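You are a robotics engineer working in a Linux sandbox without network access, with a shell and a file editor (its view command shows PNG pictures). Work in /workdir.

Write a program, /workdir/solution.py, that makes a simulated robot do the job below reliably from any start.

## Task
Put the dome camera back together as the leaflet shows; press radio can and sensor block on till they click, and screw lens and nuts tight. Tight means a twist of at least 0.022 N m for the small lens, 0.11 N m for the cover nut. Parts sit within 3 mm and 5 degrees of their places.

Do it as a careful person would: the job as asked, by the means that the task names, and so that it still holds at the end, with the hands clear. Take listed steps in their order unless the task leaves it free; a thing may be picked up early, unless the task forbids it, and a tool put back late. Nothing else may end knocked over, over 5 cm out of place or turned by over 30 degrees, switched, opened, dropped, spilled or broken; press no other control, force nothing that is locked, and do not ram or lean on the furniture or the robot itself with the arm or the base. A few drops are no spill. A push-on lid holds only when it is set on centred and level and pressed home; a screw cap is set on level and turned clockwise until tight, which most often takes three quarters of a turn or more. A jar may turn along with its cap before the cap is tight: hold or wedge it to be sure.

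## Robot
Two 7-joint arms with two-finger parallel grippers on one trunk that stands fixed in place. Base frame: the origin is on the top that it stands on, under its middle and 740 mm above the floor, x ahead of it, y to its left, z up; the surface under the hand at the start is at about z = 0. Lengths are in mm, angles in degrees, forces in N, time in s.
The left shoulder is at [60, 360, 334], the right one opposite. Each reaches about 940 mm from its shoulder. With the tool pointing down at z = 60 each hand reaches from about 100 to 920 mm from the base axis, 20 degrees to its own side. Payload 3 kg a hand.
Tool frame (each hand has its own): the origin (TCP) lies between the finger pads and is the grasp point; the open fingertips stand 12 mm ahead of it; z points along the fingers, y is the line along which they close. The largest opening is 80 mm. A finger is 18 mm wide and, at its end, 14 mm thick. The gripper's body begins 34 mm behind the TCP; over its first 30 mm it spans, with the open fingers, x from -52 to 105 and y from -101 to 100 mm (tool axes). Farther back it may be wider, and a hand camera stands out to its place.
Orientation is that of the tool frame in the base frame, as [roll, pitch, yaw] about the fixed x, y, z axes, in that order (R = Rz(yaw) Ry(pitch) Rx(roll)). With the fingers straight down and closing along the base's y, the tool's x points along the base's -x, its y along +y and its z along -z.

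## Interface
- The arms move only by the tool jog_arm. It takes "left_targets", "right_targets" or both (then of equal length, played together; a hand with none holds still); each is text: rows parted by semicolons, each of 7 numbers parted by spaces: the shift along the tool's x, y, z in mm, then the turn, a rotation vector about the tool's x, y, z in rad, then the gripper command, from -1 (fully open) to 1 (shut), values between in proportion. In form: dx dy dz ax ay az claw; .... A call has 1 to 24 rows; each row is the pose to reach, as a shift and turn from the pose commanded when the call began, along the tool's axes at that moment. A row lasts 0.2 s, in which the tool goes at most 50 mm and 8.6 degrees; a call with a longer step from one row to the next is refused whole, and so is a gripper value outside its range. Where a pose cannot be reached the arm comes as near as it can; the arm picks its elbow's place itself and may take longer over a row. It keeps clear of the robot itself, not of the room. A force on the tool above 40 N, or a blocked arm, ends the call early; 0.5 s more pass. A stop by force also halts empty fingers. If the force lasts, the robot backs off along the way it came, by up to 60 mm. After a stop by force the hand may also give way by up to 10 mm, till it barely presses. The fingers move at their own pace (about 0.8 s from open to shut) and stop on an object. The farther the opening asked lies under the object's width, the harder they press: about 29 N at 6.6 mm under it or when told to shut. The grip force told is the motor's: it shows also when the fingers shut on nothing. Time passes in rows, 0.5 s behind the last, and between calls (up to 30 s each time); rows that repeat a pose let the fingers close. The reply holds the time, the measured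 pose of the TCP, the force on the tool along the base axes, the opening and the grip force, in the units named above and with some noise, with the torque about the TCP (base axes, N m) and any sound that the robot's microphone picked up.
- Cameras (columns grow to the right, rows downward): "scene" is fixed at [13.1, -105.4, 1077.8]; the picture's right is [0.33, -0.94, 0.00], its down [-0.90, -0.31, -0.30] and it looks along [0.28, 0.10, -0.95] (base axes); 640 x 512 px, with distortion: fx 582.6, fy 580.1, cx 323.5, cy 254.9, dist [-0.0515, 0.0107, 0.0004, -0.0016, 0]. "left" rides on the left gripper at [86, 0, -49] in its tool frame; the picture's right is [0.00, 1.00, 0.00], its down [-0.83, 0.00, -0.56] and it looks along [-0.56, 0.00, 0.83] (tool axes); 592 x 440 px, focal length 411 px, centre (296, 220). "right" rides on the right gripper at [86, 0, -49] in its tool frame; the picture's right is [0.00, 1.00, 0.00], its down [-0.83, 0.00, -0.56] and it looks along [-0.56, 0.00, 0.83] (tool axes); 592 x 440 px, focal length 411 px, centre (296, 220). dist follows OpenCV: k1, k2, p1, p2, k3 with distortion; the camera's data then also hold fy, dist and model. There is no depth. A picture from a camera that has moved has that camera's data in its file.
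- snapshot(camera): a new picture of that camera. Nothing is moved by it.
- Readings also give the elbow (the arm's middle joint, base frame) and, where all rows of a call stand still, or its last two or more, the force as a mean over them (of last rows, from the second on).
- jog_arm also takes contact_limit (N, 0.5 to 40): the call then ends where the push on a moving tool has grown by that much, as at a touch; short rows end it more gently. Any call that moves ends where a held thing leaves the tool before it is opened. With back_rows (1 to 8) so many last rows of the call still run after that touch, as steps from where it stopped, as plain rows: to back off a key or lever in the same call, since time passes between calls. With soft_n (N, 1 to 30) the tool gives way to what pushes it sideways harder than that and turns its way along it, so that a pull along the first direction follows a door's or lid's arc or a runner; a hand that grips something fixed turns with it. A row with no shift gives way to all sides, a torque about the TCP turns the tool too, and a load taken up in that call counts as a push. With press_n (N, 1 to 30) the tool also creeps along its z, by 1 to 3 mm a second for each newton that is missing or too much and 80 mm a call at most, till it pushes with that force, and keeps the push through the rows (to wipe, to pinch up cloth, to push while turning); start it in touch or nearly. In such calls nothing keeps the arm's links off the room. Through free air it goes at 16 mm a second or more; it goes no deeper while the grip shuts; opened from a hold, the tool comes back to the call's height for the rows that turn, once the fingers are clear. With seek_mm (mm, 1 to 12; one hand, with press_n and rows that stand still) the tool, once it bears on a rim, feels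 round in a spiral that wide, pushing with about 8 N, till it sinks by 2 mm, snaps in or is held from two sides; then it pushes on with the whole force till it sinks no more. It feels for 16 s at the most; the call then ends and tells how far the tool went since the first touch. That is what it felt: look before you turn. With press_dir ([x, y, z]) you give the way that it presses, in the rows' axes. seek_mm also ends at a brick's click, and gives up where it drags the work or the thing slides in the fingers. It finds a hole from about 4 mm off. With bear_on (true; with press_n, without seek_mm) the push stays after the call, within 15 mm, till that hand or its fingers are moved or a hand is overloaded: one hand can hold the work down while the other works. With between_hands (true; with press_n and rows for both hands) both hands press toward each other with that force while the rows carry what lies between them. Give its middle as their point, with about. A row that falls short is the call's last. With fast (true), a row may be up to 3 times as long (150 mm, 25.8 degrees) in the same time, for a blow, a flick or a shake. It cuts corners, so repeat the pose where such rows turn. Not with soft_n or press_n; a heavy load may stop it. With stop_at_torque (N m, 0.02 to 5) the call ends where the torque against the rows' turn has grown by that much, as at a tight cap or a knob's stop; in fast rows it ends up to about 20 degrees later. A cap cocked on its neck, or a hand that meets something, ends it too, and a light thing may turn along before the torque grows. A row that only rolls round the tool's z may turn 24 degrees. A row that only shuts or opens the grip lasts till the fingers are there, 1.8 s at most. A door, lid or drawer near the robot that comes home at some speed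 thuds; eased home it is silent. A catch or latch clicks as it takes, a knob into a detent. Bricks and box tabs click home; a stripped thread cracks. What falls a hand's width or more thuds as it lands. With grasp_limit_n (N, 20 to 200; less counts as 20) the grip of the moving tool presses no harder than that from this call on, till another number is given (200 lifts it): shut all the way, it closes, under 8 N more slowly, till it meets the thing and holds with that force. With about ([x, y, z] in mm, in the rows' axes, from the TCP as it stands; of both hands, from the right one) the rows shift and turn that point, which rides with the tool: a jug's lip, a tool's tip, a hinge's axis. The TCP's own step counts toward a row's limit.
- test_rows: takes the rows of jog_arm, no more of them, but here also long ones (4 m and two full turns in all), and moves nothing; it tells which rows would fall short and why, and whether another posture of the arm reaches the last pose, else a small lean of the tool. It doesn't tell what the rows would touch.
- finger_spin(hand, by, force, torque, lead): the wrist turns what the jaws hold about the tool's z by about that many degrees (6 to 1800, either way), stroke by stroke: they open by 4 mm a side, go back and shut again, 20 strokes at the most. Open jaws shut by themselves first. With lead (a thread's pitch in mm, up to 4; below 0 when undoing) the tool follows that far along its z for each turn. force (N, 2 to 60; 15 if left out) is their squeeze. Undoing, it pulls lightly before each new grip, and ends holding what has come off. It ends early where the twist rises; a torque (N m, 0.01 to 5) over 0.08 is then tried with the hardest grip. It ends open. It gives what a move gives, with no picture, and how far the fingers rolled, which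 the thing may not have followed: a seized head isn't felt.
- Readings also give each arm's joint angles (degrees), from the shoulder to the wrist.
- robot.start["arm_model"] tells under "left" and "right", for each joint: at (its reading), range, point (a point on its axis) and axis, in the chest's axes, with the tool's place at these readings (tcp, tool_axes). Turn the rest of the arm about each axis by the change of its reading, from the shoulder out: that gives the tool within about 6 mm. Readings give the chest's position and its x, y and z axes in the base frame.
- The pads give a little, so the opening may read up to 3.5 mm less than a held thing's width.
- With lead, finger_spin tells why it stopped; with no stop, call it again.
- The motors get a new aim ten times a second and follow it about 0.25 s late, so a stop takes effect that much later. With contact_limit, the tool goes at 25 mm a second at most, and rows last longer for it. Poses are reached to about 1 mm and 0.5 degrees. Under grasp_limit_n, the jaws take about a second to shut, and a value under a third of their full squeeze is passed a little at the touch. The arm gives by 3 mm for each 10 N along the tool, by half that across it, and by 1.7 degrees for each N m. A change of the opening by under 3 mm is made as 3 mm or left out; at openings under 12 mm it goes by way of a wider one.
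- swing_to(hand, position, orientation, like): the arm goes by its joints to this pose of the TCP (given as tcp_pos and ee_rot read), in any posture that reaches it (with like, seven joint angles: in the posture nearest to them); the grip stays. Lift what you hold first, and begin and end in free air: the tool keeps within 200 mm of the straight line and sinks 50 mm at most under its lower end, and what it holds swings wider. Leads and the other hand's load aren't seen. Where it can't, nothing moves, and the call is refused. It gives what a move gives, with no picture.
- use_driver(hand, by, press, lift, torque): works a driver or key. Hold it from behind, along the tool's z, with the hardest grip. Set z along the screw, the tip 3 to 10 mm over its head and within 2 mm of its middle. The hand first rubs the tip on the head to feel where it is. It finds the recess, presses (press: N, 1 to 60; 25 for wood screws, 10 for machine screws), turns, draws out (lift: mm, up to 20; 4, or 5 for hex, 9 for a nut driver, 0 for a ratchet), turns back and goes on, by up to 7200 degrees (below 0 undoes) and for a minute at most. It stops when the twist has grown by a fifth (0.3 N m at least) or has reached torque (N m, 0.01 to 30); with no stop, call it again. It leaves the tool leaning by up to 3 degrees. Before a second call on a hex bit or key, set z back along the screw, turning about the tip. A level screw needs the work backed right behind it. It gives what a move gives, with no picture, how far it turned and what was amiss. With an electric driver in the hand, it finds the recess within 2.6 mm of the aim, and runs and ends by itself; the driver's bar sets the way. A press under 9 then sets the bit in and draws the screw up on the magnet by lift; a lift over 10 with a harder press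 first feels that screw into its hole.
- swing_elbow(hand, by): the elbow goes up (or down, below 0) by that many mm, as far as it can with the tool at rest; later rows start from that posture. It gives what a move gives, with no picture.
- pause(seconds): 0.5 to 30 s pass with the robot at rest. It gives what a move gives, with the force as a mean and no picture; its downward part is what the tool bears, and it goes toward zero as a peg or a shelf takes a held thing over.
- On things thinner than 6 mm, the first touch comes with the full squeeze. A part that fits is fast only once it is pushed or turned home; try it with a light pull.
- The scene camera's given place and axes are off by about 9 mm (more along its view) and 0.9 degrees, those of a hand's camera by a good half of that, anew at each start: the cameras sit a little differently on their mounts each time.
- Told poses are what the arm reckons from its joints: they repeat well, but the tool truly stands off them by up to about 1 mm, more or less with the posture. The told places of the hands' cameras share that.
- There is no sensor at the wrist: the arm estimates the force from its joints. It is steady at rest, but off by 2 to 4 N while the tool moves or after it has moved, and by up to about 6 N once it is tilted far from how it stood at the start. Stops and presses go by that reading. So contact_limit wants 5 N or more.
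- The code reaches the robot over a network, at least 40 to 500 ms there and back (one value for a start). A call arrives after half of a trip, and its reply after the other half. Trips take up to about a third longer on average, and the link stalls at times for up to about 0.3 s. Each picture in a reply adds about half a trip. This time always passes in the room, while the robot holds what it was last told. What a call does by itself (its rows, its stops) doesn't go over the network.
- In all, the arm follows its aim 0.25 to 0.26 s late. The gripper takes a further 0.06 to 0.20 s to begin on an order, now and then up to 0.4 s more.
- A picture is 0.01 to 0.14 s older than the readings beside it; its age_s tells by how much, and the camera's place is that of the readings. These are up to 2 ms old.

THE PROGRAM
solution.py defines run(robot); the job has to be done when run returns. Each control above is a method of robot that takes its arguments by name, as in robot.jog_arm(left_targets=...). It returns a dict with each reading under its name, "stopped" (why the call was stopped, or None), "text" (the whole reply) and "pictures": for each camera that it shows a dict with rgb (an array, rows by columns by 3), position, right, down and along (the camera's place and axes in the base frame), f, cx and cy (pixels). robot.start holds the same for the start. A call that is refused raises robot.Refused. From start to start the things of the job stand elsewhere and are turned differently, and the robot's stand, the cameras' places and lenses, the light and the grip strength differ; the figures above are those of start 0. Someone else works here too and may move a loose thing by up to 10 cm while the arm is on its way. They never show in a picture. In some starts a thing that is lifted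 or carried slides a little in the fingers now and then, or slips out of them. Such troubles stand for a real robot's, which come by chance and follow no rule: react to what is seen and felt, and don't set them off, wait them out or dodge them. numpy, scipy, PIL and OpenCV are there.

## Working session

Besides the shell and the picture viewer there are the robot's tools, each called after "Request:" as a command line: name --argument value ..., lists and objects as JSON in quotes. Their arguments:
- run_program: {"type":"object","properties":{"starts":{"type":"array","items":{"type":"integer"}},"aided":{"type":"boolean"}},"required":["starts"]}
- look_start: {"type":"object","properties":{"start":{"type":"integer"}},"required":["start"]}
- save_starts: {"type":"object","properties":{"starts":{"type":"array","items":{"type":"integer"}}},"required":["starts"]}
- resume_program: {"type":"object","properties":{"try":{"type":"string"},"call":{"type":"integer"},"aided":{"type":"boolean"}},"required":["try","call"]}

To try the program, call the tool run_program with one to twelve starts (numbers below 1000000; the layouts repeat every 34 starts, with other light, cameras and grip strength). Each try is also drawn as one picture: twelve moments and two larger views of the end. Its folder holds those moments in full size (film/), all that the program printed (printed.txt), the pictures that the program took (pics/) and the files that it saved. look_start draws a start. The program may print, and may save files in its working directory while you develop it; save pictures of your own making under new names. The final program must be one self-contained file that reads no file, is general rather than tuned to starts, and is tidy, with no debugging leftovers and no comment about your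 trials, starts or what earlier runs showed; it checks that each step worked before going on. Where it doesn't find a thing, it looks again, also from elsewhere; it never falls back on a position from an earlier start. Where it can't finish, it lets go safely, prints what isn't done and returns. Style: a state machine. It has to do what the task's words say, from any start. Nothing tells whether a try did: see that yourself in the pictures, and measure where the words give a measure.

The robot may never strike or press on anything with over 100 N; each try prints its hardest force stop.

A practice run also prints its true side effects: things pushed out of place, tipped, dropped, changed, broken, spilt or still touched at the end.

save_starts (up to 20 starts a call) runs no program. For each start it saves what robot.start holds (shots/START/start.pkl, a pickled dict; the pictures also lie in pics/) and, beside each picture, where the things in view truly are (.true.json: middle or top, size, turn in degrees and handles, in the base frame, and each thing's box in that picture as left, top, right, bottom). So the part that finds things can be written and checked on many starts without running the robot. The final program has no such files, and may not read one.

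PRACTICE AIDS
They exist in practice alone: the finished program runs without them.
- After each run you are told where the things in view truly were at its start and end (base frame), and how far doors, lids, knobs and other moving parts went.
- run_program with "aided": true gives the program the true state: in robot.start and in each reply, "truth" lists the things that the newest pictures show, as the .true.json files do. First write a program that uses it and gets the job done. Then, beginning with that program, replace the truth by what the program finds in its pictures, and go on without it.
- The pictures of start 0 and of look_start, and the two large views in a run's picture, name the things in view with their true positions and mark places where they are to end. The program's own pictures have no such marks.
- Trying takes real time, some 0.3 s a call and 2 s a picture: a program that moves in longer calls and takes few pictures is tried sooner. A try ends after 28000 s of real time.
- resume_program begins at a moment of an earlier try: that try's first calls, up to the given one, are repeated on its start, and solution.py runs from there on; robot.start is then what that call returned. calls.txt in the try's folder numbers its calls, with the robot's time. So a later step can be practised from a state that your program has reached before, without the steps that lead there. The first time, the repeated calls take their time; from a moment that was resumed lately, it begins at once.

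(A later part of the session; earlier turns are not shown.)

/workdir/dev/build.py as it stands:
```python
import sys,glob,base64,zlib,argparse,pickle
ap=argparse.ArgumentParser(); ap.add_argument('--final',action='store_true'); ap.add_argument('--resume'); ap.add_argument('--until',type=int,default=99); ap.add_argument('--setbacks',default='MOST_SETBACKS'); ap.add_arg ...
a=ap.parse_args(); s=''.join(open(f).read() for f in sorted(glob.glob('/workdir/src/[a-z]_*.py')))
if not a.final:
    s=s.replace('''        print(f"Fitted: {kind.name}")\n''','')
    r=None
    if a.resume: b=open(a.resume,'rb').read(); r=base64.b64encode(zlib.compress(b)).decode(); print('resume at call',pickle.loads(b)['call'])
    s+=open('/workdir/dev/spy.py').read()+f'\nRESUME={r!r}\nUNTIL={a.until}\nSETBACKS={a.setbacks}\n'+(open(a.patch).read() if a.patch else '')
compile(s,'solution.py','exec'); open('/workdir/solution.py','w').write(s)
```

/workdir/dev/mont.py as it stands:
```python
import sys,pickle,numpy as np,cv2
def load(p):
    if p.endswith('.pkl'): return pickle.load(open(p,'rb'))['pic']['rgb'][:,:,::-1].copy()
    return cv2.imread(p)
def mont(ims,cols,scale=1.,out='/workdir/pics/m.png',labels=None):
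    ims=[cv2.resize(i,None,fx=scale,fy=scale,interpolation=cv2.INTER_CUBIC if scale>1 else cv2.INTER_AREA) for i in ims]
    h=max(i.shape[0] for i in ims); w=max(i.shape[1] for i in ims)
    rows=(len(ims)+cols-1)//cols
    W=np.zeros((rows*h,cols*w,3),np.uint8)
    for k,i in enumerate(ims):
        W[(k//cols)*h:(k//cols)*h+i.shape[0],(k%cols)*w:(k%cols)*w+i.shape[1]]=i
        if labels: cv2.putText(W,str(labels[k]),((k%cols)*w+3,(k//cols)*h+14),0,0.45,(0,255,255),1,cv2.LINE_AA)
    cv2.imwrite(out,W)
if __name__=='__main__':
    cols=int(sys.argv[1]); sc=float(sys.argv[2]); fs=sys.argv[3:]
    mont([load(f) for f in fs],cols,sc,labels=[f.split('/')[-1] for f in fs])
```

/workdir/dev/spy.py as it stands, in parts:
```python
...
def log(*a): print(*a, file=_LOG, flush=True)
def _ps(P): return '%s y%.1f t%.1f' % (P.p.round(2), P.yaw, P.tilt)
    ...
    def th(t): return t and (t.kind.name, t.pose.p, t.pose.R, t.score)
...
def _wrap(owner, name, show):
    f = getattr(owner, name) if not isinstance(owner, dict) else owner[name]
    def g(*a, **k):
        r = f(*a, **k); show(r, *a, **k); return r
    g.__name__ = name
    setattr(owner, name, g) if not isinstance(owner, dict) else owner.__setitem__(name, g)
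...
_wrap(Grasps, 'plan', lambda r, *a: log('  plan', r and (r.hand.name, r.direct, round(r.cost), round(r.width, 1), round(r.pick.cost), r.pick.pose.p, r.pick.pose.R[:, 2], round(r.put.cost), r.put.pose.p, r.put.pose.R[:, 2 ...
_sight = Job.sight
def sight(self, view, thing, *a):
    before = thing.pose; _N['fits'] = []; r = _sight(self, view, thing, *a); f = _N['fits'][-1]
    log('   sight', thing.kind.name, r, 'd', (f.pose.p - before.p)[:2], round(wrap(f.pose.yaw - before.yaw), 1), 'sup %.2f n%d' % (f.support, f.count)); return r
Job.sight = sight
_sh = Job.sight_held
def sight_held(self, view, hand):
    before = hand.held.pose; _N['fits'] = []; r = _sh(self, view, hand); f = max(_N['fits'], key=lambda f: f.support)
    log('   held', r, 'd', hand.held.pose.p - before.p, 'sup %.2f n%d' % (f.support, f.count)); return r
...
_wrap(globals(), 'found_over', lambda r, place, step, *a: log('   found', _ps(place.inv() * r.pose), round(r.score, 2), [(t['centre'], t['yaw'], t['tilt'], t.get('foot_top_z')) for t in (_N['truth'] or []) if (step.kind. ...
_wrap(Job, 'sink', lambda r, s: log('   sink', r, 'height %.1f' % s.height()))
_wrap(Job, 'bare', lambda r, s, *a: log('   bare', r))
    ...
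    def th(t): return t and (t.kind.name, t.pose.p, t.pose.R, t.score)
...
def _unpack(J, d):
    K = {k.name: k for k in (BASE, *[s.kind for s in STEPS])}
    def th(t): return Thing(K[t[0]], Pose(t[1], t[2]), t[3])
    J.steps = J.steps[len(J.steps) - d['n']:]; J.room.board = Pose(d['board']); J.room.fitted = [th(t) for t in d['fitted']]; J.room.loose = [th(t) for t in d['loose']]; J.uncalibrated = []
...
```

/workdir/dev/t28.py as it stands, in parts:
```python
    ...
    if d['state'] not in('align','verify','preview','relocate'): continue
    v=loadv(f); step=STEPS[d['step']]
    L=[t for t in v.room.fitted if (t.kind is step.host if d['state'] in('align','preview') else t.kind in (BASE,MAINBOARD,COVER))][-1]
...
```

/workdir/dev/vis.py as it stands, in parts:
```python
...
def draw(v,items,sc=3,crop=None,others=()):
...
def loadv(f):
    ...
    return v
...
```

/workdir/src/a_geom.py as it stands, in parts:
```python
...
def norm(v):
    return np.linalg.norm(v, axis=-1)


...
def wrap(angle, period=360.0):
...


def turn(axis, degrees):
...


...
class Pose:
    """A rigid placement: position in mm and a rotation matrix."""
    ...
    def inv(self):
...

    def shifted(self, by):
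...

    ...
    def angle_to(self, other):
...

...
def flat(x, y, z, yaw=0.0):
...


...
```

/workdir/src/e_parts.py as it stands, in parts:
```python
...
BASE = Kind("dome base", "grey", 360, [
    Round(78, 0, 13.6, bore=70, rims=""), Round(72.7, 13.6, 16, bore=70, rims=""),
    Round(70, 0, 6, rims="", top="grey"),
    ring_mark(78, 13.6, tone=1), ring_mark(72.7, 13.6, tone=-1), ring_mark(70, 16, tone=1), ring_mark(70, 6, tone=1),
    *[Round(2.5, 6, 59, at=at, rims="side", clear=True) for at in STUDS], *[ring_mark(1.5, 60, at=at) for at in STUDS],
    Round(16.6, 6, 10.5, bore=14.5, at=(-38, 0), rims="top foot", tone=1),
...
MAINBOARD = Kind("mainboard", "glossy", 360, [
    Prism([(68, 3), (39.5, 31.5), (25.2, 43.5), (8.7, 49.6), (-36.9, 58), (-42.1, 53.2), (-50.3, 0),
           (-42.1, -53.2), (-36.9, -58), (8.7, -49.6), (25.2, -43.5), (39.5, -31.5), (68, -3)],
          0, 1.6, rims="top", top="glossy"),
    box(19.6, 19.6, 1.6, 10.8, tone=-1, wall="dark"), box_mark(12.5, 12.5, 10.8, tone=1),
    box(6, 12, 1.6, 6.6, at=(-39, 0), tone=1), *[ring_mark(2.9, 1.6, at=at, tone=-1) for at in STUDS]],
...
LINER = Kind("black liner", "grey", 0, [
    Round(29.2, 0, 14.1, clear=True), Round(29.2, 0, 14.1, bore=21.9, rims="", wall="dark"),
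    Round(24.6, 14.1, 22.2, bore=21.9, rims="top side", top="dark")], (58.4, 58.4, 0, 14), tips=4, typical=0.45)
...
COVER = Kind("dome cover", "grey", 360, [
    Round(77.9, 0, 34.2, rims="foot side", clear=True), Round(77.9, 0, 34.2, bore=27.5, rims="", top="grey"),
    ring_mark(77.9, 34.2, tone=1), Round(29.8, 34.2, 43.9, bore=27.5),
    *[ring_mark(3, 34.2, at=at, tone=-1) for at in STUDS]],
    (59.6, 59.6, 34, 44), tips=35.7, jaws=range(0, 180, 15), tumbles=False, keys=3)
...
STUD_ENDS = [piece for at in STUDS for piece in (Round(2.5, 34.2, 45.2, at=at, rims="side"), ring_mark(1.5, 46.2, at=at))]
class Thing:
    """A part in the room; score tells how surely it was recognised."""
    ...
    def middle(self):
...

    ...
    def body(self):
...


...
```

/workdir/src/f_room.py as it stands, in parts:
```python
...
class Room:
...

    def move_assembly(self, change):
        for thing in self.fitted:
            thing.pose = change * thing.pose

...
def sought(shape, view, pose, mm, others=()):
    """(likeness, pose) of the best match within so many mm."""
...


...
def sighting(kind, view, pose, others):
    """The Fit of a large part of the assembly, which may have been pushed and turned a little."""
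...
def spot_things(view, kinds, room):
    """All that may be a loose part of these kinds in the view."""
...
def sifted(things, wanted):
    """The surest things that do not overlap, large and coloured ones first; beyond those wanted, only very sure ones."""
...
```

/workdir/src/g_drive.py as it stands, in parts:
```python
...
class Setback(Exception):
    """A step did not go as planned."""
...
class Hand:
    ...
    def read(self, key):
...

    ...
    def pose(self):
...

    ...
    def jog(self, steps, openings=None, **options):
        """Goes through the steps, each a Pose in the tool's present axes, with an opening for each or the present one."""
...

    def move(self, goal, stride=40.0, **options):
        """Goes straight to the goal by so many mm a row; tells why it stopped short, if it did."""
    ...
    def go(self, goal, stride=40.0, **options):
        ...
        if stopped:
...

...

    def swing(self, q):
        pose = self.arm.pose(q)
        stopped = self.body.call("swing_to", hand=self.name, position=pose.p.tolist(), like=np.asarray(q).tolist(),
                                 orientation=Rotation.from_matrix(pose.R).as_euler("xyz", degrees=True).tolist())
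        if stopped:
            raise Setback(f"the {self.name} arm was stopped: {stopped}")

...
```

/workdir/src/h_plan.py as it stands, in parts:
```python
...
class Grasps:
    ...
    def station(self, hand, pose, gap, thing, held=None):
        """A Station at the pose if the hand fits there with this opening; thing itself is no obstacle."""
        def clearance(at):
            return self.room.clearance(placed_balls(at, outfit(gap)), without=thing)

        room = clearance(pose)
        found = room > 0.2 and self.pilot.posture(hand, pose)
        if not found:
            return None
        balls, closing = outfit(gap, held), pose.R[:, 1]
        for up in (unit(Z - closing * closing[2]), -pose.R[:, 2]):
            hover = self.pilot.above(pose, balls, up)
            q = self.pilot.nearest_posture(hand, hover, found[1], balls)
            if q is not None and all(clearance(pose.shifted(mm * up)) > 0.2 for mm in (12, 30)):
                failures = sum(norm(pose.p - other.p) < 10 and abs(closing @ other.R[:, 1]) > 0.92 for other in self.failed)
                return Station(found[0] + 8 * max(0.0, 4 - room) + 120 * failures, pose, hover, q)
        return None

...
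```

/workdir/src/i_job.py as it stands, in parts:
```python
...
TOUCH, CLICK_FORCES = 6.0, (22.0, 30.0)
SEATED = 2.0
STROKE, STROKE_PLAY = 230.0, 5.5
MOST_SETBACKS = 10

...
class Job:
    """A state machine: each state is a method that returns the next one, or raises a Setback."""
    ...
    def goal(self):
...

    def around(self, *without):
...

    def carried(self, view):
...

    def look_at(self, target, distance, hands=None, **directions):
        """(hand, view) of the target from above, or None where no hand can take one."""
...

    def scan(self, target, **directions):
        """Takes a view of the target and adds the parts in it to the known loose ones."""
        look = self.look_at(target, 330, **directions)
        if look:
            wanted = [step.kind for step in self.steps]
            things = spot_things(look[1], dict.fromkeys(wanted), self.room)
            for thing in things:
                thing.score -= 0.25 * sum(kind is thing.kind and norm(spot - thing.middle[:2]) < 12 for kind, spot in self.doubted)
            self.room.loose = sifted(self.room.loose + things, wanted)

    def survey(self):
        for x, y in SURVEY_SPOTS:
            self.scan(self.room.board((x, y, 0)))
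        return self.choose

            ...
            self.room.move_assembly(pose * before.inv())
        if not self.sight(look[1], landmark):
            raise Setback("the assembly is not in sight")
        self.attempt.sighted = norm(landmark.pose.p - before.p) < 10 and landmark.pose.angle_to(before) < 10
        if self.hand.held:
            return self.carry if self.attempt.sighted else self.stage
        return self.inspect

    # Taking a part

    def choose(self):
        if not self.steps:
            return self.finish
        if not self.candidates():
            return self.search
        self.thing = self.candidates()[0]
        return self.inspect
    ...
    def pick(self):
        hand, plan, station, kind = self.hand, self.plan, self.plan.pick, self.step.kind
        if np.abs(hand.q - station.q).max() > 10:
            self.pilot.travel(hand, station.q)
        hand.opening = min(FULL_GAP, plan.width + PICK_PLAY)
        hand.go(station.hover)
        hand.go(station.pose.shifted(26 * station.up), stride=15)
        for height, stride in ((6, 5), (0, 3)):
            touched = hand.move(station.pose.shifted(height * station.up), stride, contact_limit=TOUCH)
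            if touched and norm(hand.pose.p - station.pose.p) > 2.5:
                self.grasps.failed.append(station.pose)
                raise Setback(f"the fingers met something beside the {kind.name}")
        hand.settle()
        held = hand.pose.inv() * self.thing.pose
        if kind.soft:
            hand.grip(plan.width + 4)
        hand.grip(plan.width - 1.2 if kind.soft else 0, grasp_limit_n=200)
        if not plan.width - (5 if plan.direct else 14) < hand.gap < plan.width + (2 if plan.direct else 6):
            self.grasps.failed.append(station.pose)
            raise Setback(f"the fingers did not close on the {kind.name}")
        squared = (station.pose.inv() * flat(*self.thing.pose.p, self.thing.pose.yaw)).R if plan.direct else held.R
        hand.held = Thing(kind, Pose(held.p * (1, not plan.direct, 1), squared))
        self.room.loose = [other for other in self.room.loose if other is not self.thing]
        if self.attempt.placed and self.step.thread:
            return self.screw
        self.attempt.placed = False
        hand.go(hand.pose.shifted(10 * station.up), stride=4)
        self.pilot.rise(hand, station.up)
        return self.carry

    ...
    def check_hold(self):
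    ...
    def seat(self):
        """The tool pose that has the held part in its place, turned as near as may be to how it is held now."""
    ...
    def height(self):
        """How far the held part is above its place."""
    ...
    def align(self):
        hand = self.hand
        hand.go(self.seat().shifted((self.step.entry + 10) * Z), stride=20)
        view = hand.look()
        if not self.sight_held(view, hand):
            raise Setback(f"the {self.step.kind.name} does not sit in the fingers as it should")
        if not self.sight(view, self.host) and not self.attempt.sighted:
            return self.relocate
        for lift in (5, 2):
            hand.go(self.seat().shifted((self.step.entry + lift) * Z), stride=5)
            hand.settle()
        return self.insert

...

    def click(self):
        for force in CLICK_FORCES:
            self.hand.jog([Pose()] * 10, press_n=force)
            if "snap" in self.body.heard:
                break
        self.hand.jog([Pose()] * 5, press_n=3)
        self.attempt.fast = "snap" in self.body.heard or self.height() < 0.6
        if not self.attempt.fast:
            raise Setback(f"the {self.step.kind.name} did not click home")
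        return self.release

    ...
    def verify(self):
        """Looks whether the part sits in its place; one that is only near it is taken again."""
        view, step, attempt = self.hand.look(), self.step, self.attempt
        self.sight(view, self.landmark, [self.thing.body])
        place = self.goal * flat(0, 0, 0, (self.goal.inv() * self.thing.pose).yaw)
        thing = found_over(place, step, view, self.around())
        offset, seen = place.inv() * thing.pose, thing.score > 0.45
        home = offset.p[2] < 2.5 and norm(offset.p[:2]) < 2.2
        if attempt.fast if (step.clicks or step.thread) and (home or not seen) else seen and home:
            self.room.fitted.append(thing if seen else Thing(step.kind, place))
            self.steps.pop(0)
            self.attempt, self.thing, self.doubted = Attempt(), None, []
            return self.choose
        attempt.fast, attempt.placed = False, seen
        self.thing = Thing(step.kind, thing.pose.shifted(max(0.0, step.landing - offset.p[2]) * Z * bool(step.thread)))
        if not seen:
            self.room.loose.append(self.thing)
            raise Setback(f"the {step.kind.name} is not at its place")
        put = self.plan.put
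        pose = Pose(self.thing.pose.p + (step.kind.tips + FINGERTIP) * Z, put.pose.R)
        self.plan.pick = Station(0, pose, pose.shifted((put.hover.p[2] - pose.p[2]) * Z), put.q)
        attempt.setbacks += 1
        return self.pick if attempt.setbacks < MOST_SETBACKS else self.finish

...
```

```bash
cd /workdir/dev; python3 - <<'E'
from vis import *
for n in (60,80,86,91,94,96,101,107,115):
    v=loadv('../runs/018_start22/v%03d.pkl'%n); print(n,[(t.kind.name[-5:],round(np.linalg.det(t.pose.R)**(1/3),5),round(t.pose.p[2],2)) for t in v.room.fitted if t.kind in(BASE,MAINBOARD,COVER)])
E
sed -i "s/    v=loadv(f); step=STEPS\[d\['step'\]\]/    v=loadv(f); step=STEPS[d['step']]\n    if d['step']<15: continue\n    T=[t for t in d['truth'] if t['name']=='dome cover'][0]; B=flat(*T['centre'][:2],8,T['yaw']+90); v.room.fitted=[Thing(BASE,B),Thing(COVER,B*flat(0,0,13.8))]+[Thing(NUT,B*flat(*at,48)) for at in STUDS[:d['step']-15]]/" t28.py; python3 t28.py 018_start1 018_start22 018_start14
```

```text
60 [(' base', np.float64(1.0), np.float64(8.0)), ('board', np.float64(1.0), np.float64(33.96))]
80 [(' base', np.float64(1.0), np.float64(8.0)), ('board', np.float64(1.0), np.float64(33.96))]
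86 [(' base', np.float64(1.00005), np.float64(8.0)), ('board', np.float64(1.00005), np.float64(33.96))]
91 [(' base', np.float64(1.00046), np.float64(8.0)), ('board', np.float64(1.00046), np.float64(33.96))]
94 [(' base', np.float64(1.00046), np.float64(8.0)), ('board', np.float64(1.00046), np.float64(33.96)), ('cover', np.float64(1.00046), np.float64(21.74))]
96 [(' base', np.float64(1.00139), np.float64(8.0)), ('board', np.float64(1.00139), np.float64(33.96)), ('cover', np.float64(1.00139), np.float64(21.74))]
101 [(' base', np.float64(1.00418), np.float64(8.0)), ('board', np.float64(1.00418), np.float64(33.96)), ('cover', np.float64(1.00418), np.float64(21.74))]
107 [(' base', np.float64(1.01258), np.float64(8.0)), ('board', np.float64(1.01258), np.float64(33.96)), ('cover', np.float64(1.01258), np.float64(21.74))]
115 [(' base', np.float64(1.11908), np.float64(8.0)), ('board', np.float64(1.11908), np.float64(33.96)), ('cover', np.float64(1.11908), np.float64(21.74))]
start1/v101 ali er nut cover [ 301.6 -151. ] -0.5 s0.50 n390 ([301.0, -152.0], 0.0) 0.0/0.1/0.50 0.0/0.1/0.49 0.0/0.1/0.50 bad 0.06 0.2s
start1/v103 ver er nut cover [ 304.9 -147.7] -0.2 s0.82 n425 ([305.0, -149.0], -8.0) 0.0/10.4/0.82 0.0/0.0/0.82 0.0/0.0/0.82 bad 0.07 0.2s
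start1/v112 ali er nut cover [ 304.9 -148.7] -7.4 s0.67 n365 ([305.0, -149.0], -8.0) 0.0/0.0/0.67 0.0/0.0/0.66 0.0/0.0/0.67 bad 0.16 0.2s
start1/v114 ver er nut cover [ 304.7 -150.1] -12.9 s0.71 n543 ([305.0, -150.0], -13.0) 0.0/0.0/0.71 0.0/0.0/0.70 0.0/0.0/0.70 bad 0.15 0.2s
start1/v122 ali er nut cover [ 305.3 -150.2] -13.0 s0.68 n365 ([305.0, -150.0], -13.0) 0.0/0.0/0.68 0.0/0.0/0.69 0.0/0.0/0.68 bad 0.22 0.2s
start1/v123 rel er nut cover [ 305.  -149.6] -13.3 s0.92 n329 ([305.0, -150.0], -13.0) 0.0/0.0/0.92 0.0/0.1/0.92 0.0/0.0/0.92 bad 0.19 0.1s
start1/v128 ali er nut cover [ 305.7 -149.7] -13.0 s0.75 n497 ([305.0, -150.0], -13.0) 0.0/1.2/0.76 0.0/8.4/0.74 0.0/8.4/0.75 bad 0.12 0.2s
start1/v129 rel er nut cover [ 305.3 -149.6] -13.2 s0.95 n328 ([305.0, -150.0], -13.0) 0.0/0.0/0.94 0.0/0.1/0.95 0.0/0.0/0.94 bad 0.17 0.1s
start1/v130 ali er nut cover [ 305.7 -150.2] -13.1 s0.74 n398 ([305.0, -150.0], -13.0) 0.0/0.0/0.74 0.0/0.0/0.74 0.0/0.0/0.74 bad 0.12 0.2s
start1/v131 rel er nut cover [ 305.5 -149.8] -13.2 s0.91 n329 ([305.0, -150.0], -13.0) 0.0/0.2/0.92 0.0/0.0/0.91 0.0/0.0/0.91 bad 0.16 0.1s
start22/v094 ali er nut cover [301.6 -57.3] 0.7 s0.72 n507 ([302.0, -57.0], 1.0) 0.0/0.0/0.71 0.0/0.0/0.72 0.0/0.0/0.71 bad 0.07 0.3s
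start22/v096 ver er nut cover [304.5 -53.8] -2.7 s0.73 n550 ([305.0, -54.0], -3.0) 0.0/0.0/0.73 0.0/0.0/0.72 0.0/0.1/0.73 bad 0.09 0.2s
start22/v101 ali er nut cover [304.6 -53.2] -2.5 s0.60 n358 ([305.0, -54.0], -3.0) 0.0/0.0/0.60 0.0/0.0/0.59 0.0/0.0/0.60 bad 0.17 0.2s
start22/v102 rel er nut cover [304.5 -53.5] -2.6 s0.97 n330 ([305.0, -54.0], -3.0) 0.0/0.0/0.97 0.0/0.0/0.97 0.0/0.1/0.97 bad 0.14 0.1s
start22/v107 ali er nut cover [304.7 -53.2] -2.5 s0.75 n377 ([305.0, -54.0], -3.0) 0.0/0.0/0.75 0.0/0.0/0.74 0.0/0.1/0.74 bad 0.13 0.2s
start22/v108 rel er nut cover [304.  -53.7] -2.8 s0.93 n329 ([305.0, -54.0], -3.0) 0.0/0.4/0.92 0.0/0.0/0.93 0.0/0.0/0.92 bad 0.18 0.1s
start22/v109 ali er nut cover [304.7 -53.7] 7.0 s0.74 n368 ([305.0, -54.0], -3.0) 0.0/0.0/0.75 0.0/0.0/0.74 0.0/0.0/0.74 bad 0.07 0.2s
start22/v110 rel er nut cover [304.1 -53.7] -2.8 s0.94 n329 ([305.0, -54.0], -3.0) 0.0/0.0/0.94 0.0/0.1/0.94 0.1/0.2/0.94 bad 0.12 0.1s
start22/v115 ali er nut cover [304.6 -53.3] -2.4 s0.75 n321 ([305.0, -54.0], -3.0) 0.0/0.0/0.75 0.0/0.1/0.75 0.0/0.0/0.74 bad 0.16 0.1s
start22/v116 rel er nut cover [304.4 -53.3] -2.6 s0.95 n329 ([305.0, -54.0], -3.0) 0.0/0.0/0.94 0.0/0.1/0.94 0.0/0.1/0.94 bad 0.13 0.1s
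start22/v117 ali er nut cover [304.6 -54.1] -3.0 s1.00 n66 ([305.0, -54.0], -3.0) 0.0/9.4/1.00 0.0/8.0/1.00 0.1/1.5/1.00 bad 0.03 0.2s
start22/v118 rel er nut cover [304.3 -53.3] -2.5 s0.98 n328 ([305.0, -54.0], -3.0) 0.0/0.1/0.99 0.0/0.1/0.98 0.0/0.0/0.98 bad 0.13 0.1s
start14/v093 ali er nut cover [ 294.4 -105.3] -0.3 s0.68 n508 ([294.0, -107.0], 0.0) 0.0/0.0/0.68 0.0/0.0/0.67 0.0/0.0/0.68 bad 0.09 0.2s
start14/v094 rel er nut cover [ 294.3 -105. ] 0.3 s0.96 n353 ([294.0, -107.0], 0.0) 0.0/0.1/0.95 0.0/0.0/0.96 0.0/0.1/0.96 bad 0.16 0.1s
start14/v095 ali er nut cover [ 294.1 -105.7] -0.2 s0.73 n503 ([294.0, -107.0], 0.0) 0.0/0.0/0.73 0.0/0.0/0.73 0.0/0.0/0.72 bad 0.09 0.2s
start14/v096 rel er nut cover [ 294.2 -104.9] 0.4 s0.94 n353 ([294.0, -107.0], 0.0) 0.0/0.0/0.93 0.0/0.0/0.94 0.0/0.0/0.93 bad 0.14 0.1s
start14/v101 ali er nut cover [ 294.5 -105.7] -0.1 s0.81 n375 ([294.0, -107.0], 0.0) 0.0/0.0/0.80 0.0/0.0/0.80 0.0/0.0/0.80 bad 0.08 0.2s
start14/v102 rel er nut cover [ 294.3 -105.1] 0.3 s0.98 n352 ([294.0, -107.0], 0.0) 0.0/0.0/0.98 0.0/0.1/0.98 0.0/0.0/0.98 bad 0.15 0.1s
start14/v103 ali er nut cover [ 294.4 -105.5] -0.3 s0.73 n374 ([294.0, -107.0], 0.0) 0.0/0.0/0.73 0.0/0.0/0.73 0.0/0.0/0.73 bad 0.08 0.2s
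start14/v104 rel er nut cover [ 294.5 -104.9] 0.3 s0.97 n352 ([294.0, -107.0], 0.0) 0.0/0.1/0.97 0.0/0.0/0.97 0.0/0.0/0.97 bad 0.16 0.1s
start14/v109 ali er nut cover [ 294.4 -105.9] -0.2 s0.78 n372 ([294.0, -107.0], 0.0) 0.0/0.0/0.78 0.0/0.0/0.78 0.0/0.0/0.78 bad 0.07 0.2s
start14/v110 rel er nut cover [ 294.2 -104.8] 0.3 s0.98 n352 ([294.0, -107.0], 0.0) 0.0/0.1/0.97 0.0/0.0/0.98 0.0/0.1/0.97 bad 0.13 0.1s
start14/v111 ali er nut cover [ 294.4 -105.6] -0.2 s0.81 n377 ([294.0, -107.0], 0.0) 0.0/0.0/0.81 0.0/0.0/0.81 0.0/0.0/0.81 bad 0.06 0.2s
start14/v112 rel er nut cover [ 294.5 -105.1] 0.3 s0.98 n352 ([294.0, -107.0], 0.0) 0.0/0.1/0.97 0.0/0.1/0.97 0.0/0.1/0.97 bad 0.14 0.1s
```

```bash
cd /workdir/dev; cat > t29.py <<'E'
from vis import *
ims=[]
for a in sys.argv[1:]:
    v=loadv('../runs/'+a+'.pkl'); T=[t for t in v.d['truth'] if t['name']=='dome cover'][0]; B=flat(*T['centre'][:2],21.8,T['yaw']+90)
    ims.append(draw(v,[(COVER.shape+STUD_ENDS,B)],1.1))
cv2.imwrite('../pics/m.png',np.vstack([np.hstack(ims[i:i+2]) for i in range(0,len(ims),2)]))
E
python3 t29.py 018_start1/v128 018_start22/v109 018_start1/v101 018_start1/v103
```

```text
(no output)
```

View /workdir/pics/m.png

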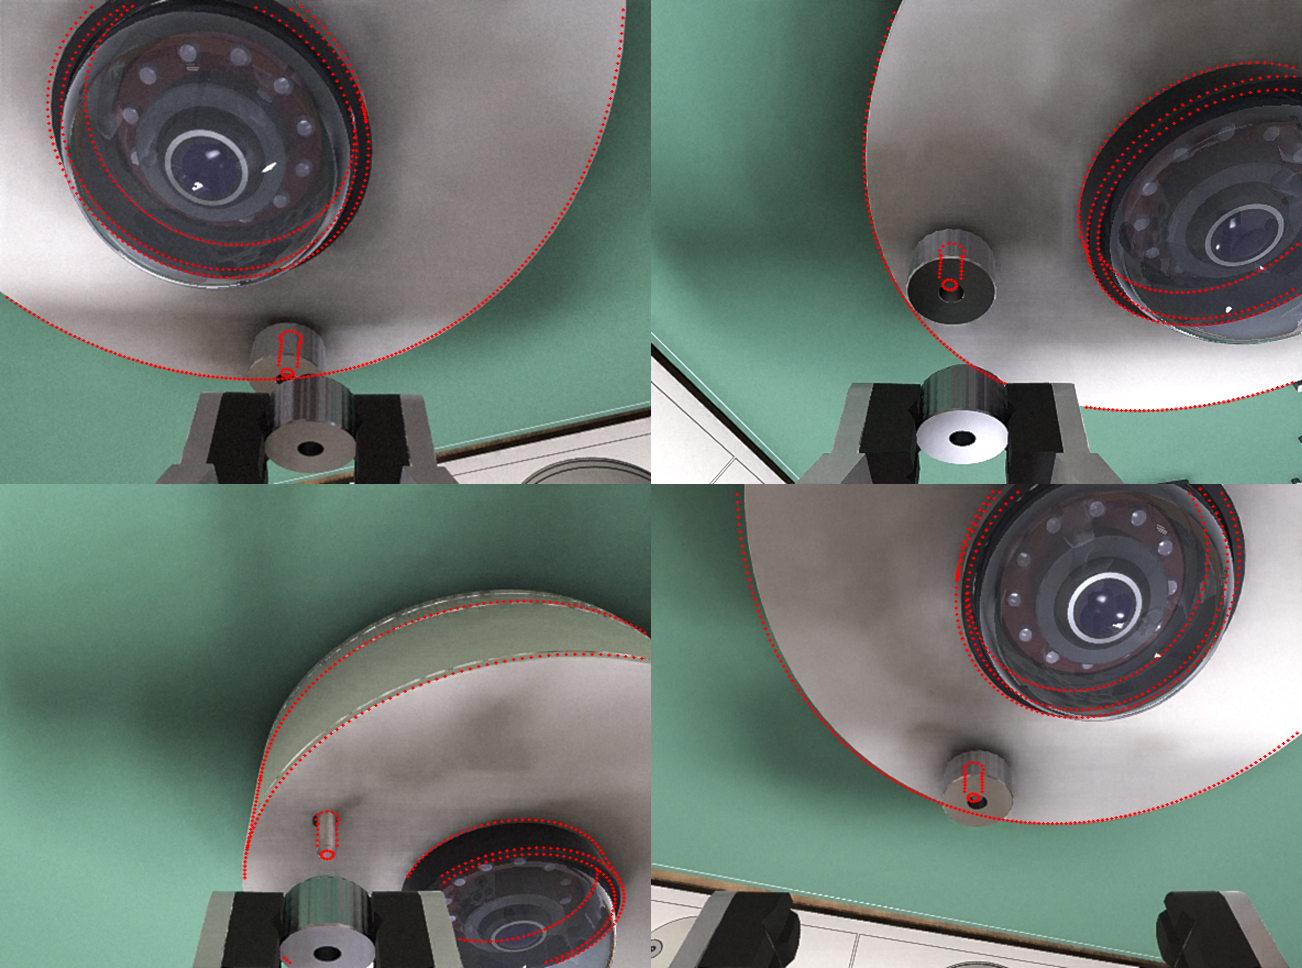

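```bash
cd /workdir; cat > dev/ed.py <<'E'
def sub(f,a,b,n=1):
    f='/workdir/src/'+f; s=open(f).read(); assert s.count(a)>=1,(f,a)
    assert n==0 or s.count(a)==n,(f,a,s.count(a)); open(f,'w').write(s.replace(a,b))
def between(f,a,b,new):
    f='/workdir/src/'+f; s=open(f).read(); i=s.index(a); j=s.index(b,i+1); open(f,'w').write(s[:i]+new+s[j:])
E
cd dev; python3 - <<'E'
from ed import *
sub('f_room.py','''    def move_assembly(self, change):
        for thing in self.fitted:
''','''    def move_assembly(self, before, after):
        """Slides and turns the whole assembly as one of its parts has gone from before to after."""
        change = flat(*after.p[:2], 0, after.yaw) * flat(*before.p[:2], 0, before.yaw).inv()
        for thing in self.fitted:
''')
f='i_job.py'
between(f,'    def sight(self','    # Taking a part','''    def sight(self, view, thing, guess=None, hiding=()):
        """Corrects the place of the whole assembly by where the view shows this part of it; tells whether it does."""
        fit = sighting(thing.kind, view, guess or thing.pose, [*self.around(thing), *self.carried(view), *hiding])
        seen = fit.count > 100 and fit.support > (0.45 if thing.kind in (MAINBOARD, LINER) else 0.33)
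        if seen:
            self.room.move_assembly(thing.pose, fit.pose)
        return seen

    def relocate(self):
        """Looks for the assembly from higher up, since it is not seen where it stood."""
        landmark, before = self.landmark, self.landmark.pose
        look = self.look_at(landmark.middle, 340, [self.hand], yaws=[yaw + 45 * self.attempt.setbacks for yaw in range(0, 360, 30)])
        if not look:
            raise Setback("the hand cannot look at the assembly")
        view = look[1]
        _, guess = max((sought(landmark.kind.shape, view, before * flat(0, 0, 0, yaw), 120, self.carried(view))
                        for yaw in range(-45, 46, 3)), key=lambda pair: pair[0])
        if not (self.sight(view, landmark) or self.sight(view, landmark, guess)):
            raise Setback("the assembly is not in sight")
        self.attempt.sighted = norm(landmark.pose.p - before.p) < 10 and landmark.pose.angle_to(before) < 10
        if self.hand.held:
            return self.carry if self.attempt.sighted else self.stage
        return self.inspect

''')
between(f,'    def scan(self','    def survey(self','''    def note(self, view):
        """Adds the parts in the view to the known loose ones."""
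        wanted = [step.kind for step in self.steps]
        things = spot_things(view, dict.fromkeys(wanted), self.room)
        for thing in things:
            thing.score -= 0.25 * sum(kind is thing.kind and norm(spot - thing.middle[:2]) < 12 for kind, spot in self.doubted)
        self.room.loose = sifted(self.room.loose + things, wanted)

    def scan(self, target, **directions):
        look = self.look_at(target, 330, **directions)
        if look:
            self.note(look[1])

''')
sub(f,'''                self.grasps.failed.append(station.pose)
                raise Setback(f"the fingers met''','''                self.grasps.failed.append(station.pose)
                self.note(self.views[0])
                raise Setback(f"the fingers met''')
sub('h_plan.py','120 * failures','300 * failures')
between(f,'        for lift in (5, 2):','    def click(self','''        hand.go(self.seat().shifted((self.step.entry + 6.5) * Z), stride=5)
        for lift in (5, 3.5, 2):
            miss = self.seat().shifted((self.step.entry + lift) * Z).p - hand.pose.p
            hand.go(hand.pose.shifted(miss * (0.5, 0.5, 1)))
        return self.insert

    def sink(self):
        """Lowers the held part till it bears on something; tells whether it has come down to its landing."""
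        hand, step = self.hand, self.step
        depth = self.height() - step.landing + (4.0 if step.thread else 0.5 if step.kind.soft else 1.5)
        hand.move(hand.pose.shifted(-max(depth, 0.0) * Z), stride=1.8, contact_limit=TOUCH)
        self.check_hold()
        return self.height() < step.landing + SEATED

    def insert(self):
        """Sinks the part into its place; where it catches, eases it in by wider and wider circles."""
        hand, step, self.body.heard = self.hand, self.step, ""
        landed = self.sink()
        for radius in WIGGLES:
            if not landed:
                hand.wiggle(radius, math.degrees(0.5 * radius / step.kind.radius))
                landed = self.sink()
            if not landed and self.sight_held(hand.look(), hand):
                landed = self.height() < step.landing + SEATED
        if not landed and self.attempt.setbacks >= 2:
            hand.jog([Pose()] * 2, press_n=8, seek_mm=3)
            landed = self.sink()
        if not landed and self.height() > min(step.entry - 4, 9):
            raise Setback(f"the {step.kind.name} does not go into its place")
        if step.thread and self.height() < step.landing - 3:
            raise Setback(f"the {step.kind.name} has missed its thread")
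        self.room.move_assembly(self.seat(), Pose(hand.pose.p, self.seat().R))
        return self.click if step.clicks else self.screw if step.thread else self.release

''')
sub(f,'SEATED = 2.0\n','SEATED = 2.0\nWIGGLES = (1.3, 2.3)\n')
sub(f,'''self.sight(view, self.landmark, [self.thing.body])
        place = self.goal * flat(0, 0, 0, (self.goal.inv() * self.thing.pose).yaw)
''','''self.sight(view, self.landmark, hiding=[self.thing.body])
        place = self.goal * flat(0, 0, 0, (self.goal.inv() * self.thing.pose).yaw)
        if step.thread:
            place.p[:2] = self.thing.pose.p[:2]
''')
sub('g_drive.py','''    def swing(self, q):''','''    def wiggle(self, radius, twist):
        """Spirals out to the radius and back to the middle under a light push, twisting by so many degrees meanwhile."""
        spiral = [flat(*(radius * min(1, 0.3 + row / 14) * turn(Z, 55 * row) @ X)[:2], 1.6, twist * math.sin(0.55 * row))
                  for row in range(20)]
        self.jog([flat(0, 0, 1.6), *spiral, flat(0, 0, 1.6)])

    def swing(self, q):''')
E
python3 - <<'E'
s=open('spy.py').read()
a=s.index('_sight = Job.sight'); b=s.index('_sh = Job.sight_held')
s=s[:a]+'''_wrap(globals(), 'sighting', lambda f, kind, view, pose, o: log('   sight', kind.name, 'd', (f.pose.p - pose.p)[:2], round(wrap(f.pose.yaw - pose.yaw), 1), 'sup %.2f n%d' % (f.support, f.count), 'at', _ps(f.pose)))
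'''+s[b:]
s=s.replace("'height %.1f' % s.height()))","'height %.1f' % s.height(), 'miss', (s.hand.pose.p - s.seat().p)[:2]))")
s=s.replace("def th(t): return Thing(K[t[0]], Pose(t[1], t[2]), t[3])","def th(t): return Thing(K[t[0]], Pose(t[1], Rotation.from_matrix(t[2]).as_matrix()), t[3])")
open('spy.py','w').write(s)
E
sed -n '/def verify/,/Trouble/p' ../src/i_job.py
```

```text
    def verify(self):
        """Looks whether the part sits in its place; one that is only near it is taken again."""
        view, step, attempt = self.hand.look(), self.step, self.attempt
        self.sight(view, self.landmark, hiding=[self.thing.body])
        place = self.goal * flat(0, 0, 0, (self.goal.inv() * self.thing.pose).yaw)
        if step.thread:
            place.p[:2] = self.thing.pose.p[:2]
        thing = found_over(place, step, view, self.around())
        offset, seen = place.inv() * thing.pose, thing.score > 0.45
        home = offset.p[2] < 2.5 and norm(offset.p[:2]) < 2.2
        if attempt.fast if (step.clicks or step.thread) and (home or not seen) else seen and home:
            self.room.fitted.append(thing if seen else Thing(step.kind, place))
            self.steps.pop(0)
            self.attempt, self.thing, self.doubted = Attempt(), None, []
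            return self.choose
        attempt.fast, attempt.placed = False, seen
        self.thing = Thing(step.kind, thing.pose.shifted(max(0.0, step.landing - offset.p[2]) * Z * bool(step.thread)))
        if not seen:
            self.room.loose.append(self.thing)
            raise Setback(f"the {step.kind.name} is not at its place")
        put = self.plan.put
        pose = Pose(self.thing.pose.p + (step.kind.tips + FINGERTIP) * Z, put.pose.R)
        self.plan.pick = Station(0, pose, pose.shifted((put.hover.p[2] - pose.p[2]) * Z), put.q)
        attempt.setbacks += 1
        return self.pick if attempt.setbacks < MOST_SETBACKS else self.finish

    # Trouble and the end
```

```bash
cd /workdir/dev; cat t8.py; python3 build.py; (nohup python3 t8.py $(seq 0 33) > /tmp/t8.txt 2>&1 &)
```

```text
from vis import *
import json,os
from t7 import NM
class FakeRobot:
    Refused=Exception
    def __init__(s,st): s.start=st
def layout(s):
    st=pickle.load(open(f'../shots/{s}/start.pkl','rb')); T={}
    for f in glob.glob(f'../shots/{s}/**/*.true.json',recursive=True):
        d=json.load(open(f)); d=d if isinstance(d,list) else d.get('things',d)
        for t in d: T[t['name'],tuple(t['centre'])]=t
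    return st,list(T.values())
def thing_of(t,board):
    K=NM[t['name']]; yaw=t['yaw']+{POWER:180,COVER:90,DESICCANT:90}.get(K,0)
    if K is MAINBOARD: yaw=-90
    c=np.array(t['centre']); R=turn(Z,yaw)
    if t['tilt']:
        l=board.inv()(c); out=-X if l[0]<-80 and abs(l[1])<390 else (Y*np.sign(l[1]) if abs(l[1])>380 else X)
        R=turn(np.cross(Z,out),t['tilt'])@R
    th=Thing(K,K.resting(R,c,t['foot_top_z'][0]+(3 if K is POWER and t['tilt'] else 0)))
    if t['tilt']>80: th=Thing(K,K.resting(R,c,0 if c[2]<K.height/2+6 and board.inv()(c)[0]<-110 else 8))
    if K is MAINBOARD: th.pose=th.pose.shifted(vec(0,9,0))
    return th
def world(s):
    st,T=layout(s); body=Body(FakeRobot(st)); room=Room()
    c=[t for t in T if t['name']=='camera mainboard'][0]['centre']; room.board=flat(c[0]-39,c[1]-255,8)
    room.fitted=[Thing(BASE,room.board)]; room.loose=[thing_of(t,room.board) for t in T if t['name'] in NM]
    return body,room
if __name__=='__main__':
  for s in map(int,sys.argv[1:]):
    try: body,room=world(s)
    except IndexError: print(s,'no mainboard'); continue
    G=Grasps(Pilot(body,room)); o=''; t0=time.time()
    for step in STEPS:
        host=[t for t in room.fitted if t.kind is step.host][0]; goal=host.pose*step.place
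        th=[t for t in room.loose if t.kind is step.kind]
        if th:
            p=G.plan(th[0],goal,body.hands,180)
            if not p: o+=f' [{step.kind.name} NONE {th[0].middle.round()} t{th[0].pose.tilt:.0f}]'
            elif p.direct: o+=' '+p.hand.name[0]+'%.0f'%p.cost
            else: o+=f' ({step.kind.name[:5]} {p.hand.name[0]} t{th[0].pose.tilt:.0f} c{p.pick.cost:.0f})'
            room.loose.remove(th[0])
        else: o+=' -'
        room.fitted.append(Thing(step.kind,goal))
    print(s,round(time.time()-t0),o,flush=True)
```

Request:
run_program --starts '[4,2,23,9]' --aided true

```text
start 4: the program ran to its end; ended at 2341 s after 1184 calls; force stops 0; side effects: none; picture: runs/020_start4/film.png
truly, at the start (base frame, mm): power board middle [198.0, 98.0, 15.0], turned -173.0 degrees; desiccant block middle [180.0, -167.0, 10.0], turned 172.0 degrees; small loudspeaker middle [412.0, 6.0, 14.0], turned 2.0 degrees; brass spacer middle [249.0, 191.0, 18.0], turned -175.0 degrees; brass spacer middle [117.0, 196.0, 10.0], turned 151.0 degrees; brass spacer middle [294.0, 330.0, 18.0], turned -114.0 degrees; camera mainboard middle [339.0, 200.0, 20.0], turned -90.0 degrees; infrared ring middle [245.0, -190.0, 18.0], turned -90.0 degrees; lens hood middle [310.0, -190.0, 13.0], turned -90.0 degrees; black liner middle [385.0, -200.0, 20.0], turned -90.0 degrees; clear bubble middle [471.0, -143.0, 27.0], turned -123.0 degrees; dome cover middle [420.0, -414.0, 30.0], turned 160.0 degrees; radio can middle [463.0, -10.0, 14.0], turned -137.0 degrees; sensor block middle [459.0, 138.0, 19.0], turned 100.0 degrees; small lens middle [430.0, 188.0, 17.0], turned 27.0 degrees; cover nut middle [273.0, -280.0, 15.0],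 turned 42.0 degrees
truly, at the end (base frame, mm): infrared ring middle [300.0, -57.0, 56.0], turned -58.0 degrees; lens hood middle [301.0, -57.0, 63.0], turned -89.0 degrees; black liner middle [301.0, -57.0, 47.0], turned -60.0 degrees; clear bubble middle [300.0, -58.0, 70.0], turned -91.0 degrees; dome cover middle [301.0, -58.0, 44.0], turned -90.0 degrees; small lens middle [301.0, -57.0, 62.0], turned 7.0 degrees; cover nut middle [362.0, -57.0, 63.0], turned 3.0 degrees; cover nut middle [266.0, -107.0, 63.0], turned -63.0 degrees; cover nut middle [266.0, -7.0, 63.0], turned -66.0 degrees
Setback in pick brass spacer : the fingers did not close on the brass spacer
Setback in align lens hood : the lens hood does not sit in the fingers as it should
Setback in align lens hood : the lens hood does not sit in the fingers as it should
Setback in pick cover nut : the fingers did not close on the cover nut
Setback in pick cover nut : the fingers did not close on the cover nut
Setback in pick cover nut : the fingers did not close on the cover nut
Setback in approach cover nut : the right arm fell short
Setback in pick cover nut : the fingers did not close on the cover nut
Setback in pick cover nut : the fingers did not close on the cover nut
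Setback in pick cover nut : the fingers did not close on the cover nut
Setback in approach cover nut : the right arm fell short
Setback in pick cover nut : the fingers did not close on the cover nut
Setback in pick cover nut : the fingers did not close on the cover nut
Setback in pick cover nut : the fingers did not close on the cover nut
Setback in pick cover nut : the fingers did not close on the cover nut
done 18, calls 1124, pics 147, clock 2341, real 2752

start 2: the program ran to its end; ended at 938 s after 639 calls; force stops 0; side effects: none; picture: runs/020_start2/film.png
truly, at the start (base frame, mm): power board middle [194.0, 274.0, 15.0], turned 49.0 degrees; desiccant block middle [184.0, -163.0, 12.0], turned -139.0 degrees; small loudspeaker middle [488.0, -45.0, 14.0], turned 150.0 degrees; brass spacer middle [174.0, 218.0, 6.0], turned 91.0 degrees; brass spacer middle [225.0, 108.0, 18.0], turned 59.0 degrees; brass spacer middle [263.0, 316.0, 18.0], turned -93.0 degrees; camera mainboard middle [339.0, 200.0, 20.0], turned -90.0 degrees; infrared ring middle [245.0, -190.0, 18.0], turned -90.0 degrees; lens hood middle [353.0, -316.0, 13.0], turned 116.0 degrees; black liner middle [450.0, 15.0, 20.0], turned -90.0 degrees; clear bubble middle [348.0, -216.0, 27.0], turned 83.0 degrees; dome cover middle [313.0, -454.0, 30.0], turned 76.0 degrees; radio can middle [410.0, -99.0, 14.0], turned -56.0 degrees; sensor block middle [483.0, 107.0, 19.0], turned 65.0 degrees; small lens middle [374.0, 320.0, 17.0], turned 9.0 degrees; cover nut middle [145.0, -142.0, 7.0], turned 2.0 degrees
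truly, at the end (base frame, mm): power board middle [314.0, -35.0, 24.0], turned -90.0 degrees; desiccant block middle [314.0, -91.0, 20.0], turned -90.0 degrees; small loudspeaker middle [262.0, -54.0, 20.0], turned -162.0 degrees; brass spacer middle [464.0, -59.0, 14.0], turned -60.0 degrees; brass spacer middle [265.0, -5.0, 24.0], turned 38.0 degrees; brass spacer middle [361.0, -55.0, 24.0], turned -143.0 degrees; camera mainboard middle [339.0, 200.0, 20.0], turned -90.0 degrees; infrared ring middle [245.0, -190.0, 18.0], turned -90.0 degrees; lens hood middle [353.0, -316.0, 13.0], turned 116.0 degrees; black liner middle [405.0, 71.0, 20.0], turned -90.0 degrees; clear bubble middle [348.0, -216.0, 27.0], turned 83.0 degrees; radio can middle [410.0, -99.0, 14.0], turned -56.0 degrees; sensor block middle [483.0, 107.0, 19.0], turned 65.0 degrees; small lens middle [374.0, 320.0, 17.0], turned 9.0 degrees; cover nut middle [144.0, -140.0, 7.0], turned 2.0 degrees; cover nut middle [288.0, -244.0, 15.0], turned -39.0 degrees
Setback in pick desiccant block : the fingers met something beside the desiccant block
Setback in carry power board : the right arm was stopped: stopped (right hand): the held thing left the tool; the commanded pose is now the m
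Setback in pick brass spacer : the fingers did not close on the brass spacer
Setback in pick brass spacer : the right hand was stopped: stopped in row 3 (right hand): the held thing left the tool; the commanded pose is
done 5, calls 636, pics 102, clock 938, real 977

start 23: the program ran to its end; ended at 1079 s after 620 calls; force stops 0; side effects: none; picture: runs/020_start23/film.png
truly, at the start (base frame, mm): power board middle [175.0, 142.0, 11.0], turned -88.0 degrees; desiccant block middle [174.0, 324.0, 9.0], turned -146.0 degrees; small loudspeaker middle [492.0, -16.0, 14.0], turned -118.0 degrees; brass spacer middle [301.0, 61.0, 18.0], turned -160.0 degrees; brass spacer middle [171.0, 71.0, 6.0], turned 85.0 degrees; brass spacer middle [241.0, 272.0, 18.0], turned 56.0 degrees; camera mainboard middle [339.0, 200.0, 20.0], turned -90.0 degrees; infrared ring middle [245.0, -190.0, 18.0], turned -90.0 degrees; lens hood middle [310.0, -190.0, 13.0], turned -90.0 degrees; black liner middle [370.0, -189.0, 20.0], turned -6.0 degrees; clear bubble middle [468.0, -149.0, 27.0], turned -28.0 degrees; dome cover middle [394.0, -422.0, 30.0], turned -35.0 degrees; radio can middle [474.0, 118.0, 14.0], turned -161.0 degrees; sensor block middle [447.0, -38.0, 19.0], turned 3.0 degrees; small lens middle [369.0, 323.0, 17.0], turned 127.0 degrees; cover nut middle [267.0, -281.0, 15.0], turned -179.0 degrees
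truly, at the end (base frame, mm): small loudspeaker middle [264.0, -57.0, 20.0], turned -71.0 degrees; brass spacer middle [266.0, -7.0, 24.0], turned -169.0 degrees; brass spacer middle [267.0, -107.0, 24.0], turned 86.0 degrees; camera mainboard middle [310.0, -56.0, 39.0], turned -89.0 degrees; infrared ring middle [301.0, -57.0, 56.0], turned -59.0 degrees; lens hood middle [310.0, -190.0, 13.0], turned -90.0 degrees; black liner middle [370.0, -189.0, 20.0], turned -6.0 degrees; clear bubble middle [468.0, -149.0, 27.0], turned -28.0 degrees; dome cover middle [394.0, -422.0, 30.0], turned -35.0 degrees; radio can middle [262.0, -57.0, 42.0], turned 92.0 degrees; sensor block middle [301.0, -57.0, 49.0], turned 1.0 degrees; small lens middle [301.0, -57.0, 62.0], turned 118.0 degrees; cover nut middle [267.0, -281.0, 15.0], turned -179.0 degrees; cover nut middle [176.0, -269.0, 10.0], turned -90.0 degrees; cover nut middle [215.0, -360.0, 15.0], turned 105.0 degrees; dome base middle [301.0, -56.0, 38.0], turned -89.0 degrees
Setback in approach desiccant block : the left arm fell short
Setback in align lens hood : the lens hood does not sit in the fingers as it should
Setback in inspect lens hood : no grasp fits the lens hood
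Setback in inspect lens hood : no grasp fits the lens hood
Setback in inspect lens hood : no grasp fits the lens hood
Setback in inspect lens hood : no grasp fits the lens hood
Setback in inspect lens hood : no grasp fits the lens hood
Setback in inspect lens hood : the right arm finds no free way
Setback in inspect lens hood : the right arm finds no free way
Setback in inspect lens hood : the right arm finds no free way
Setback in inspect lens hood : the right arm finds no free way
done 11, calls 617, pics 99, clock 1079, real 1201

start 9: the program ran to its end; ended at 1602 s after 976 calls; force stops 0; side effects: none; picture: runs/020_start9/film.png
truly, at the start (base frame, mm): power board middle [177.0, 70.0, 12.0], turned -71.0 degrees; desiccant block middle [192.0, -109.0, 14.0], turned 81.0 degrees; small loudspeaker middle [465.0, -115.0, 14.0], turned 129.0 degrees; brass spacer middle [237.0, 55.0, 18.0], turned -17.0 degrees; brass spacer middle [128.0, 134.0, 10.0], turned 7.0 degrees; brass spacer middle [312.0, 310.0, 18.0], turned 26.0 degrees; camera mainboard middle [339.0, 200.0, 20.0], turned -90.0 degrees; infrared ring middle [245.0, -190.0, 18.0], turned -90.0 degrees; lens hood middle [501.0, -333.0, 13.0], turned 44.0 degrees; black liner middle [440.0, -20.0, 20.0], turned -152.0 degrees; clear bubble middle [470.0, -200.0, 27.0], turned -90.0 degrees; dome cover middle [385.0, -345.0, 30.0], turned -90.0 degrees; radio can middle [479.0, 127.0, 14.0], turned -60.0 degrees; sensor block middle [356.0, 96.0, 19.0], turned -14.0 degrees; small lens middle [493.0, 232.0, 17.0], turned 98.0 degrees; cover nut middle [197.0, -217.0, 15.0], turned 139.0 degrees
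truly, at the end (base frame, mm): infrared ring middle [300.0, -54.0, 56.0], turned -59.0 degrees; lens hood middle [301.0, -54.0, 63.0], turned 45.0 degrees; black liner middle [300.0, -54.0, 47.0], turned -136.0 degrees; clear bubble middle [301.0, -55.0, 70.0], turned -75.0 degrees; dome cover middle [301.0, -55.0, 44.0], turned -90.0 degrees; small lens middle [300.0, -55.0, 62.0], turned 18.0 degrees; cover nut middle [361.0, -54.0, 63.0], turned 150.0 degrees; cover nut middle [265.0, -5.0, 63.0], turned -132.0 degrees; cover nut middle [232.0, -322.0, 15.0], turned 48.0 degrees; dome base middle [300.0, -55.0, 38.0], turned -90.0 degrees; green kit board middle [355.0, -55.0, 10.0], turned -90.0 degrees; dome camera leaflet middle [625.0, -55.0, 133.0], turned -90.0 degrees
Setback in pick loudspeaker : the fingers did not close on the loudspeaker
Setback in pick cover nut : the fingers did not close on the cover nut
Setback in approach cover nut : the left arm finds no free way
Setback in approach cover nut : the left arm finds no free way
Setback in pick cover nut : the fingers did not close on the cover nut
Setback in pick cover nut : the fingers did not close on the cover nut
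Setback in pick cover nut : the fingers did not close on the cover nut
Setback in approach cover nut : the right arm fell short
Setback in pick cover nut : the fingers did not close on the cover nut
Setback in approach cover nut : the right arm fell short
Setback in pick cover nut : the right arm fell short
Setback in approach cover nut : the right arm fell short
done 17, calls 933, pics 129, clock 1602, real 2000
```

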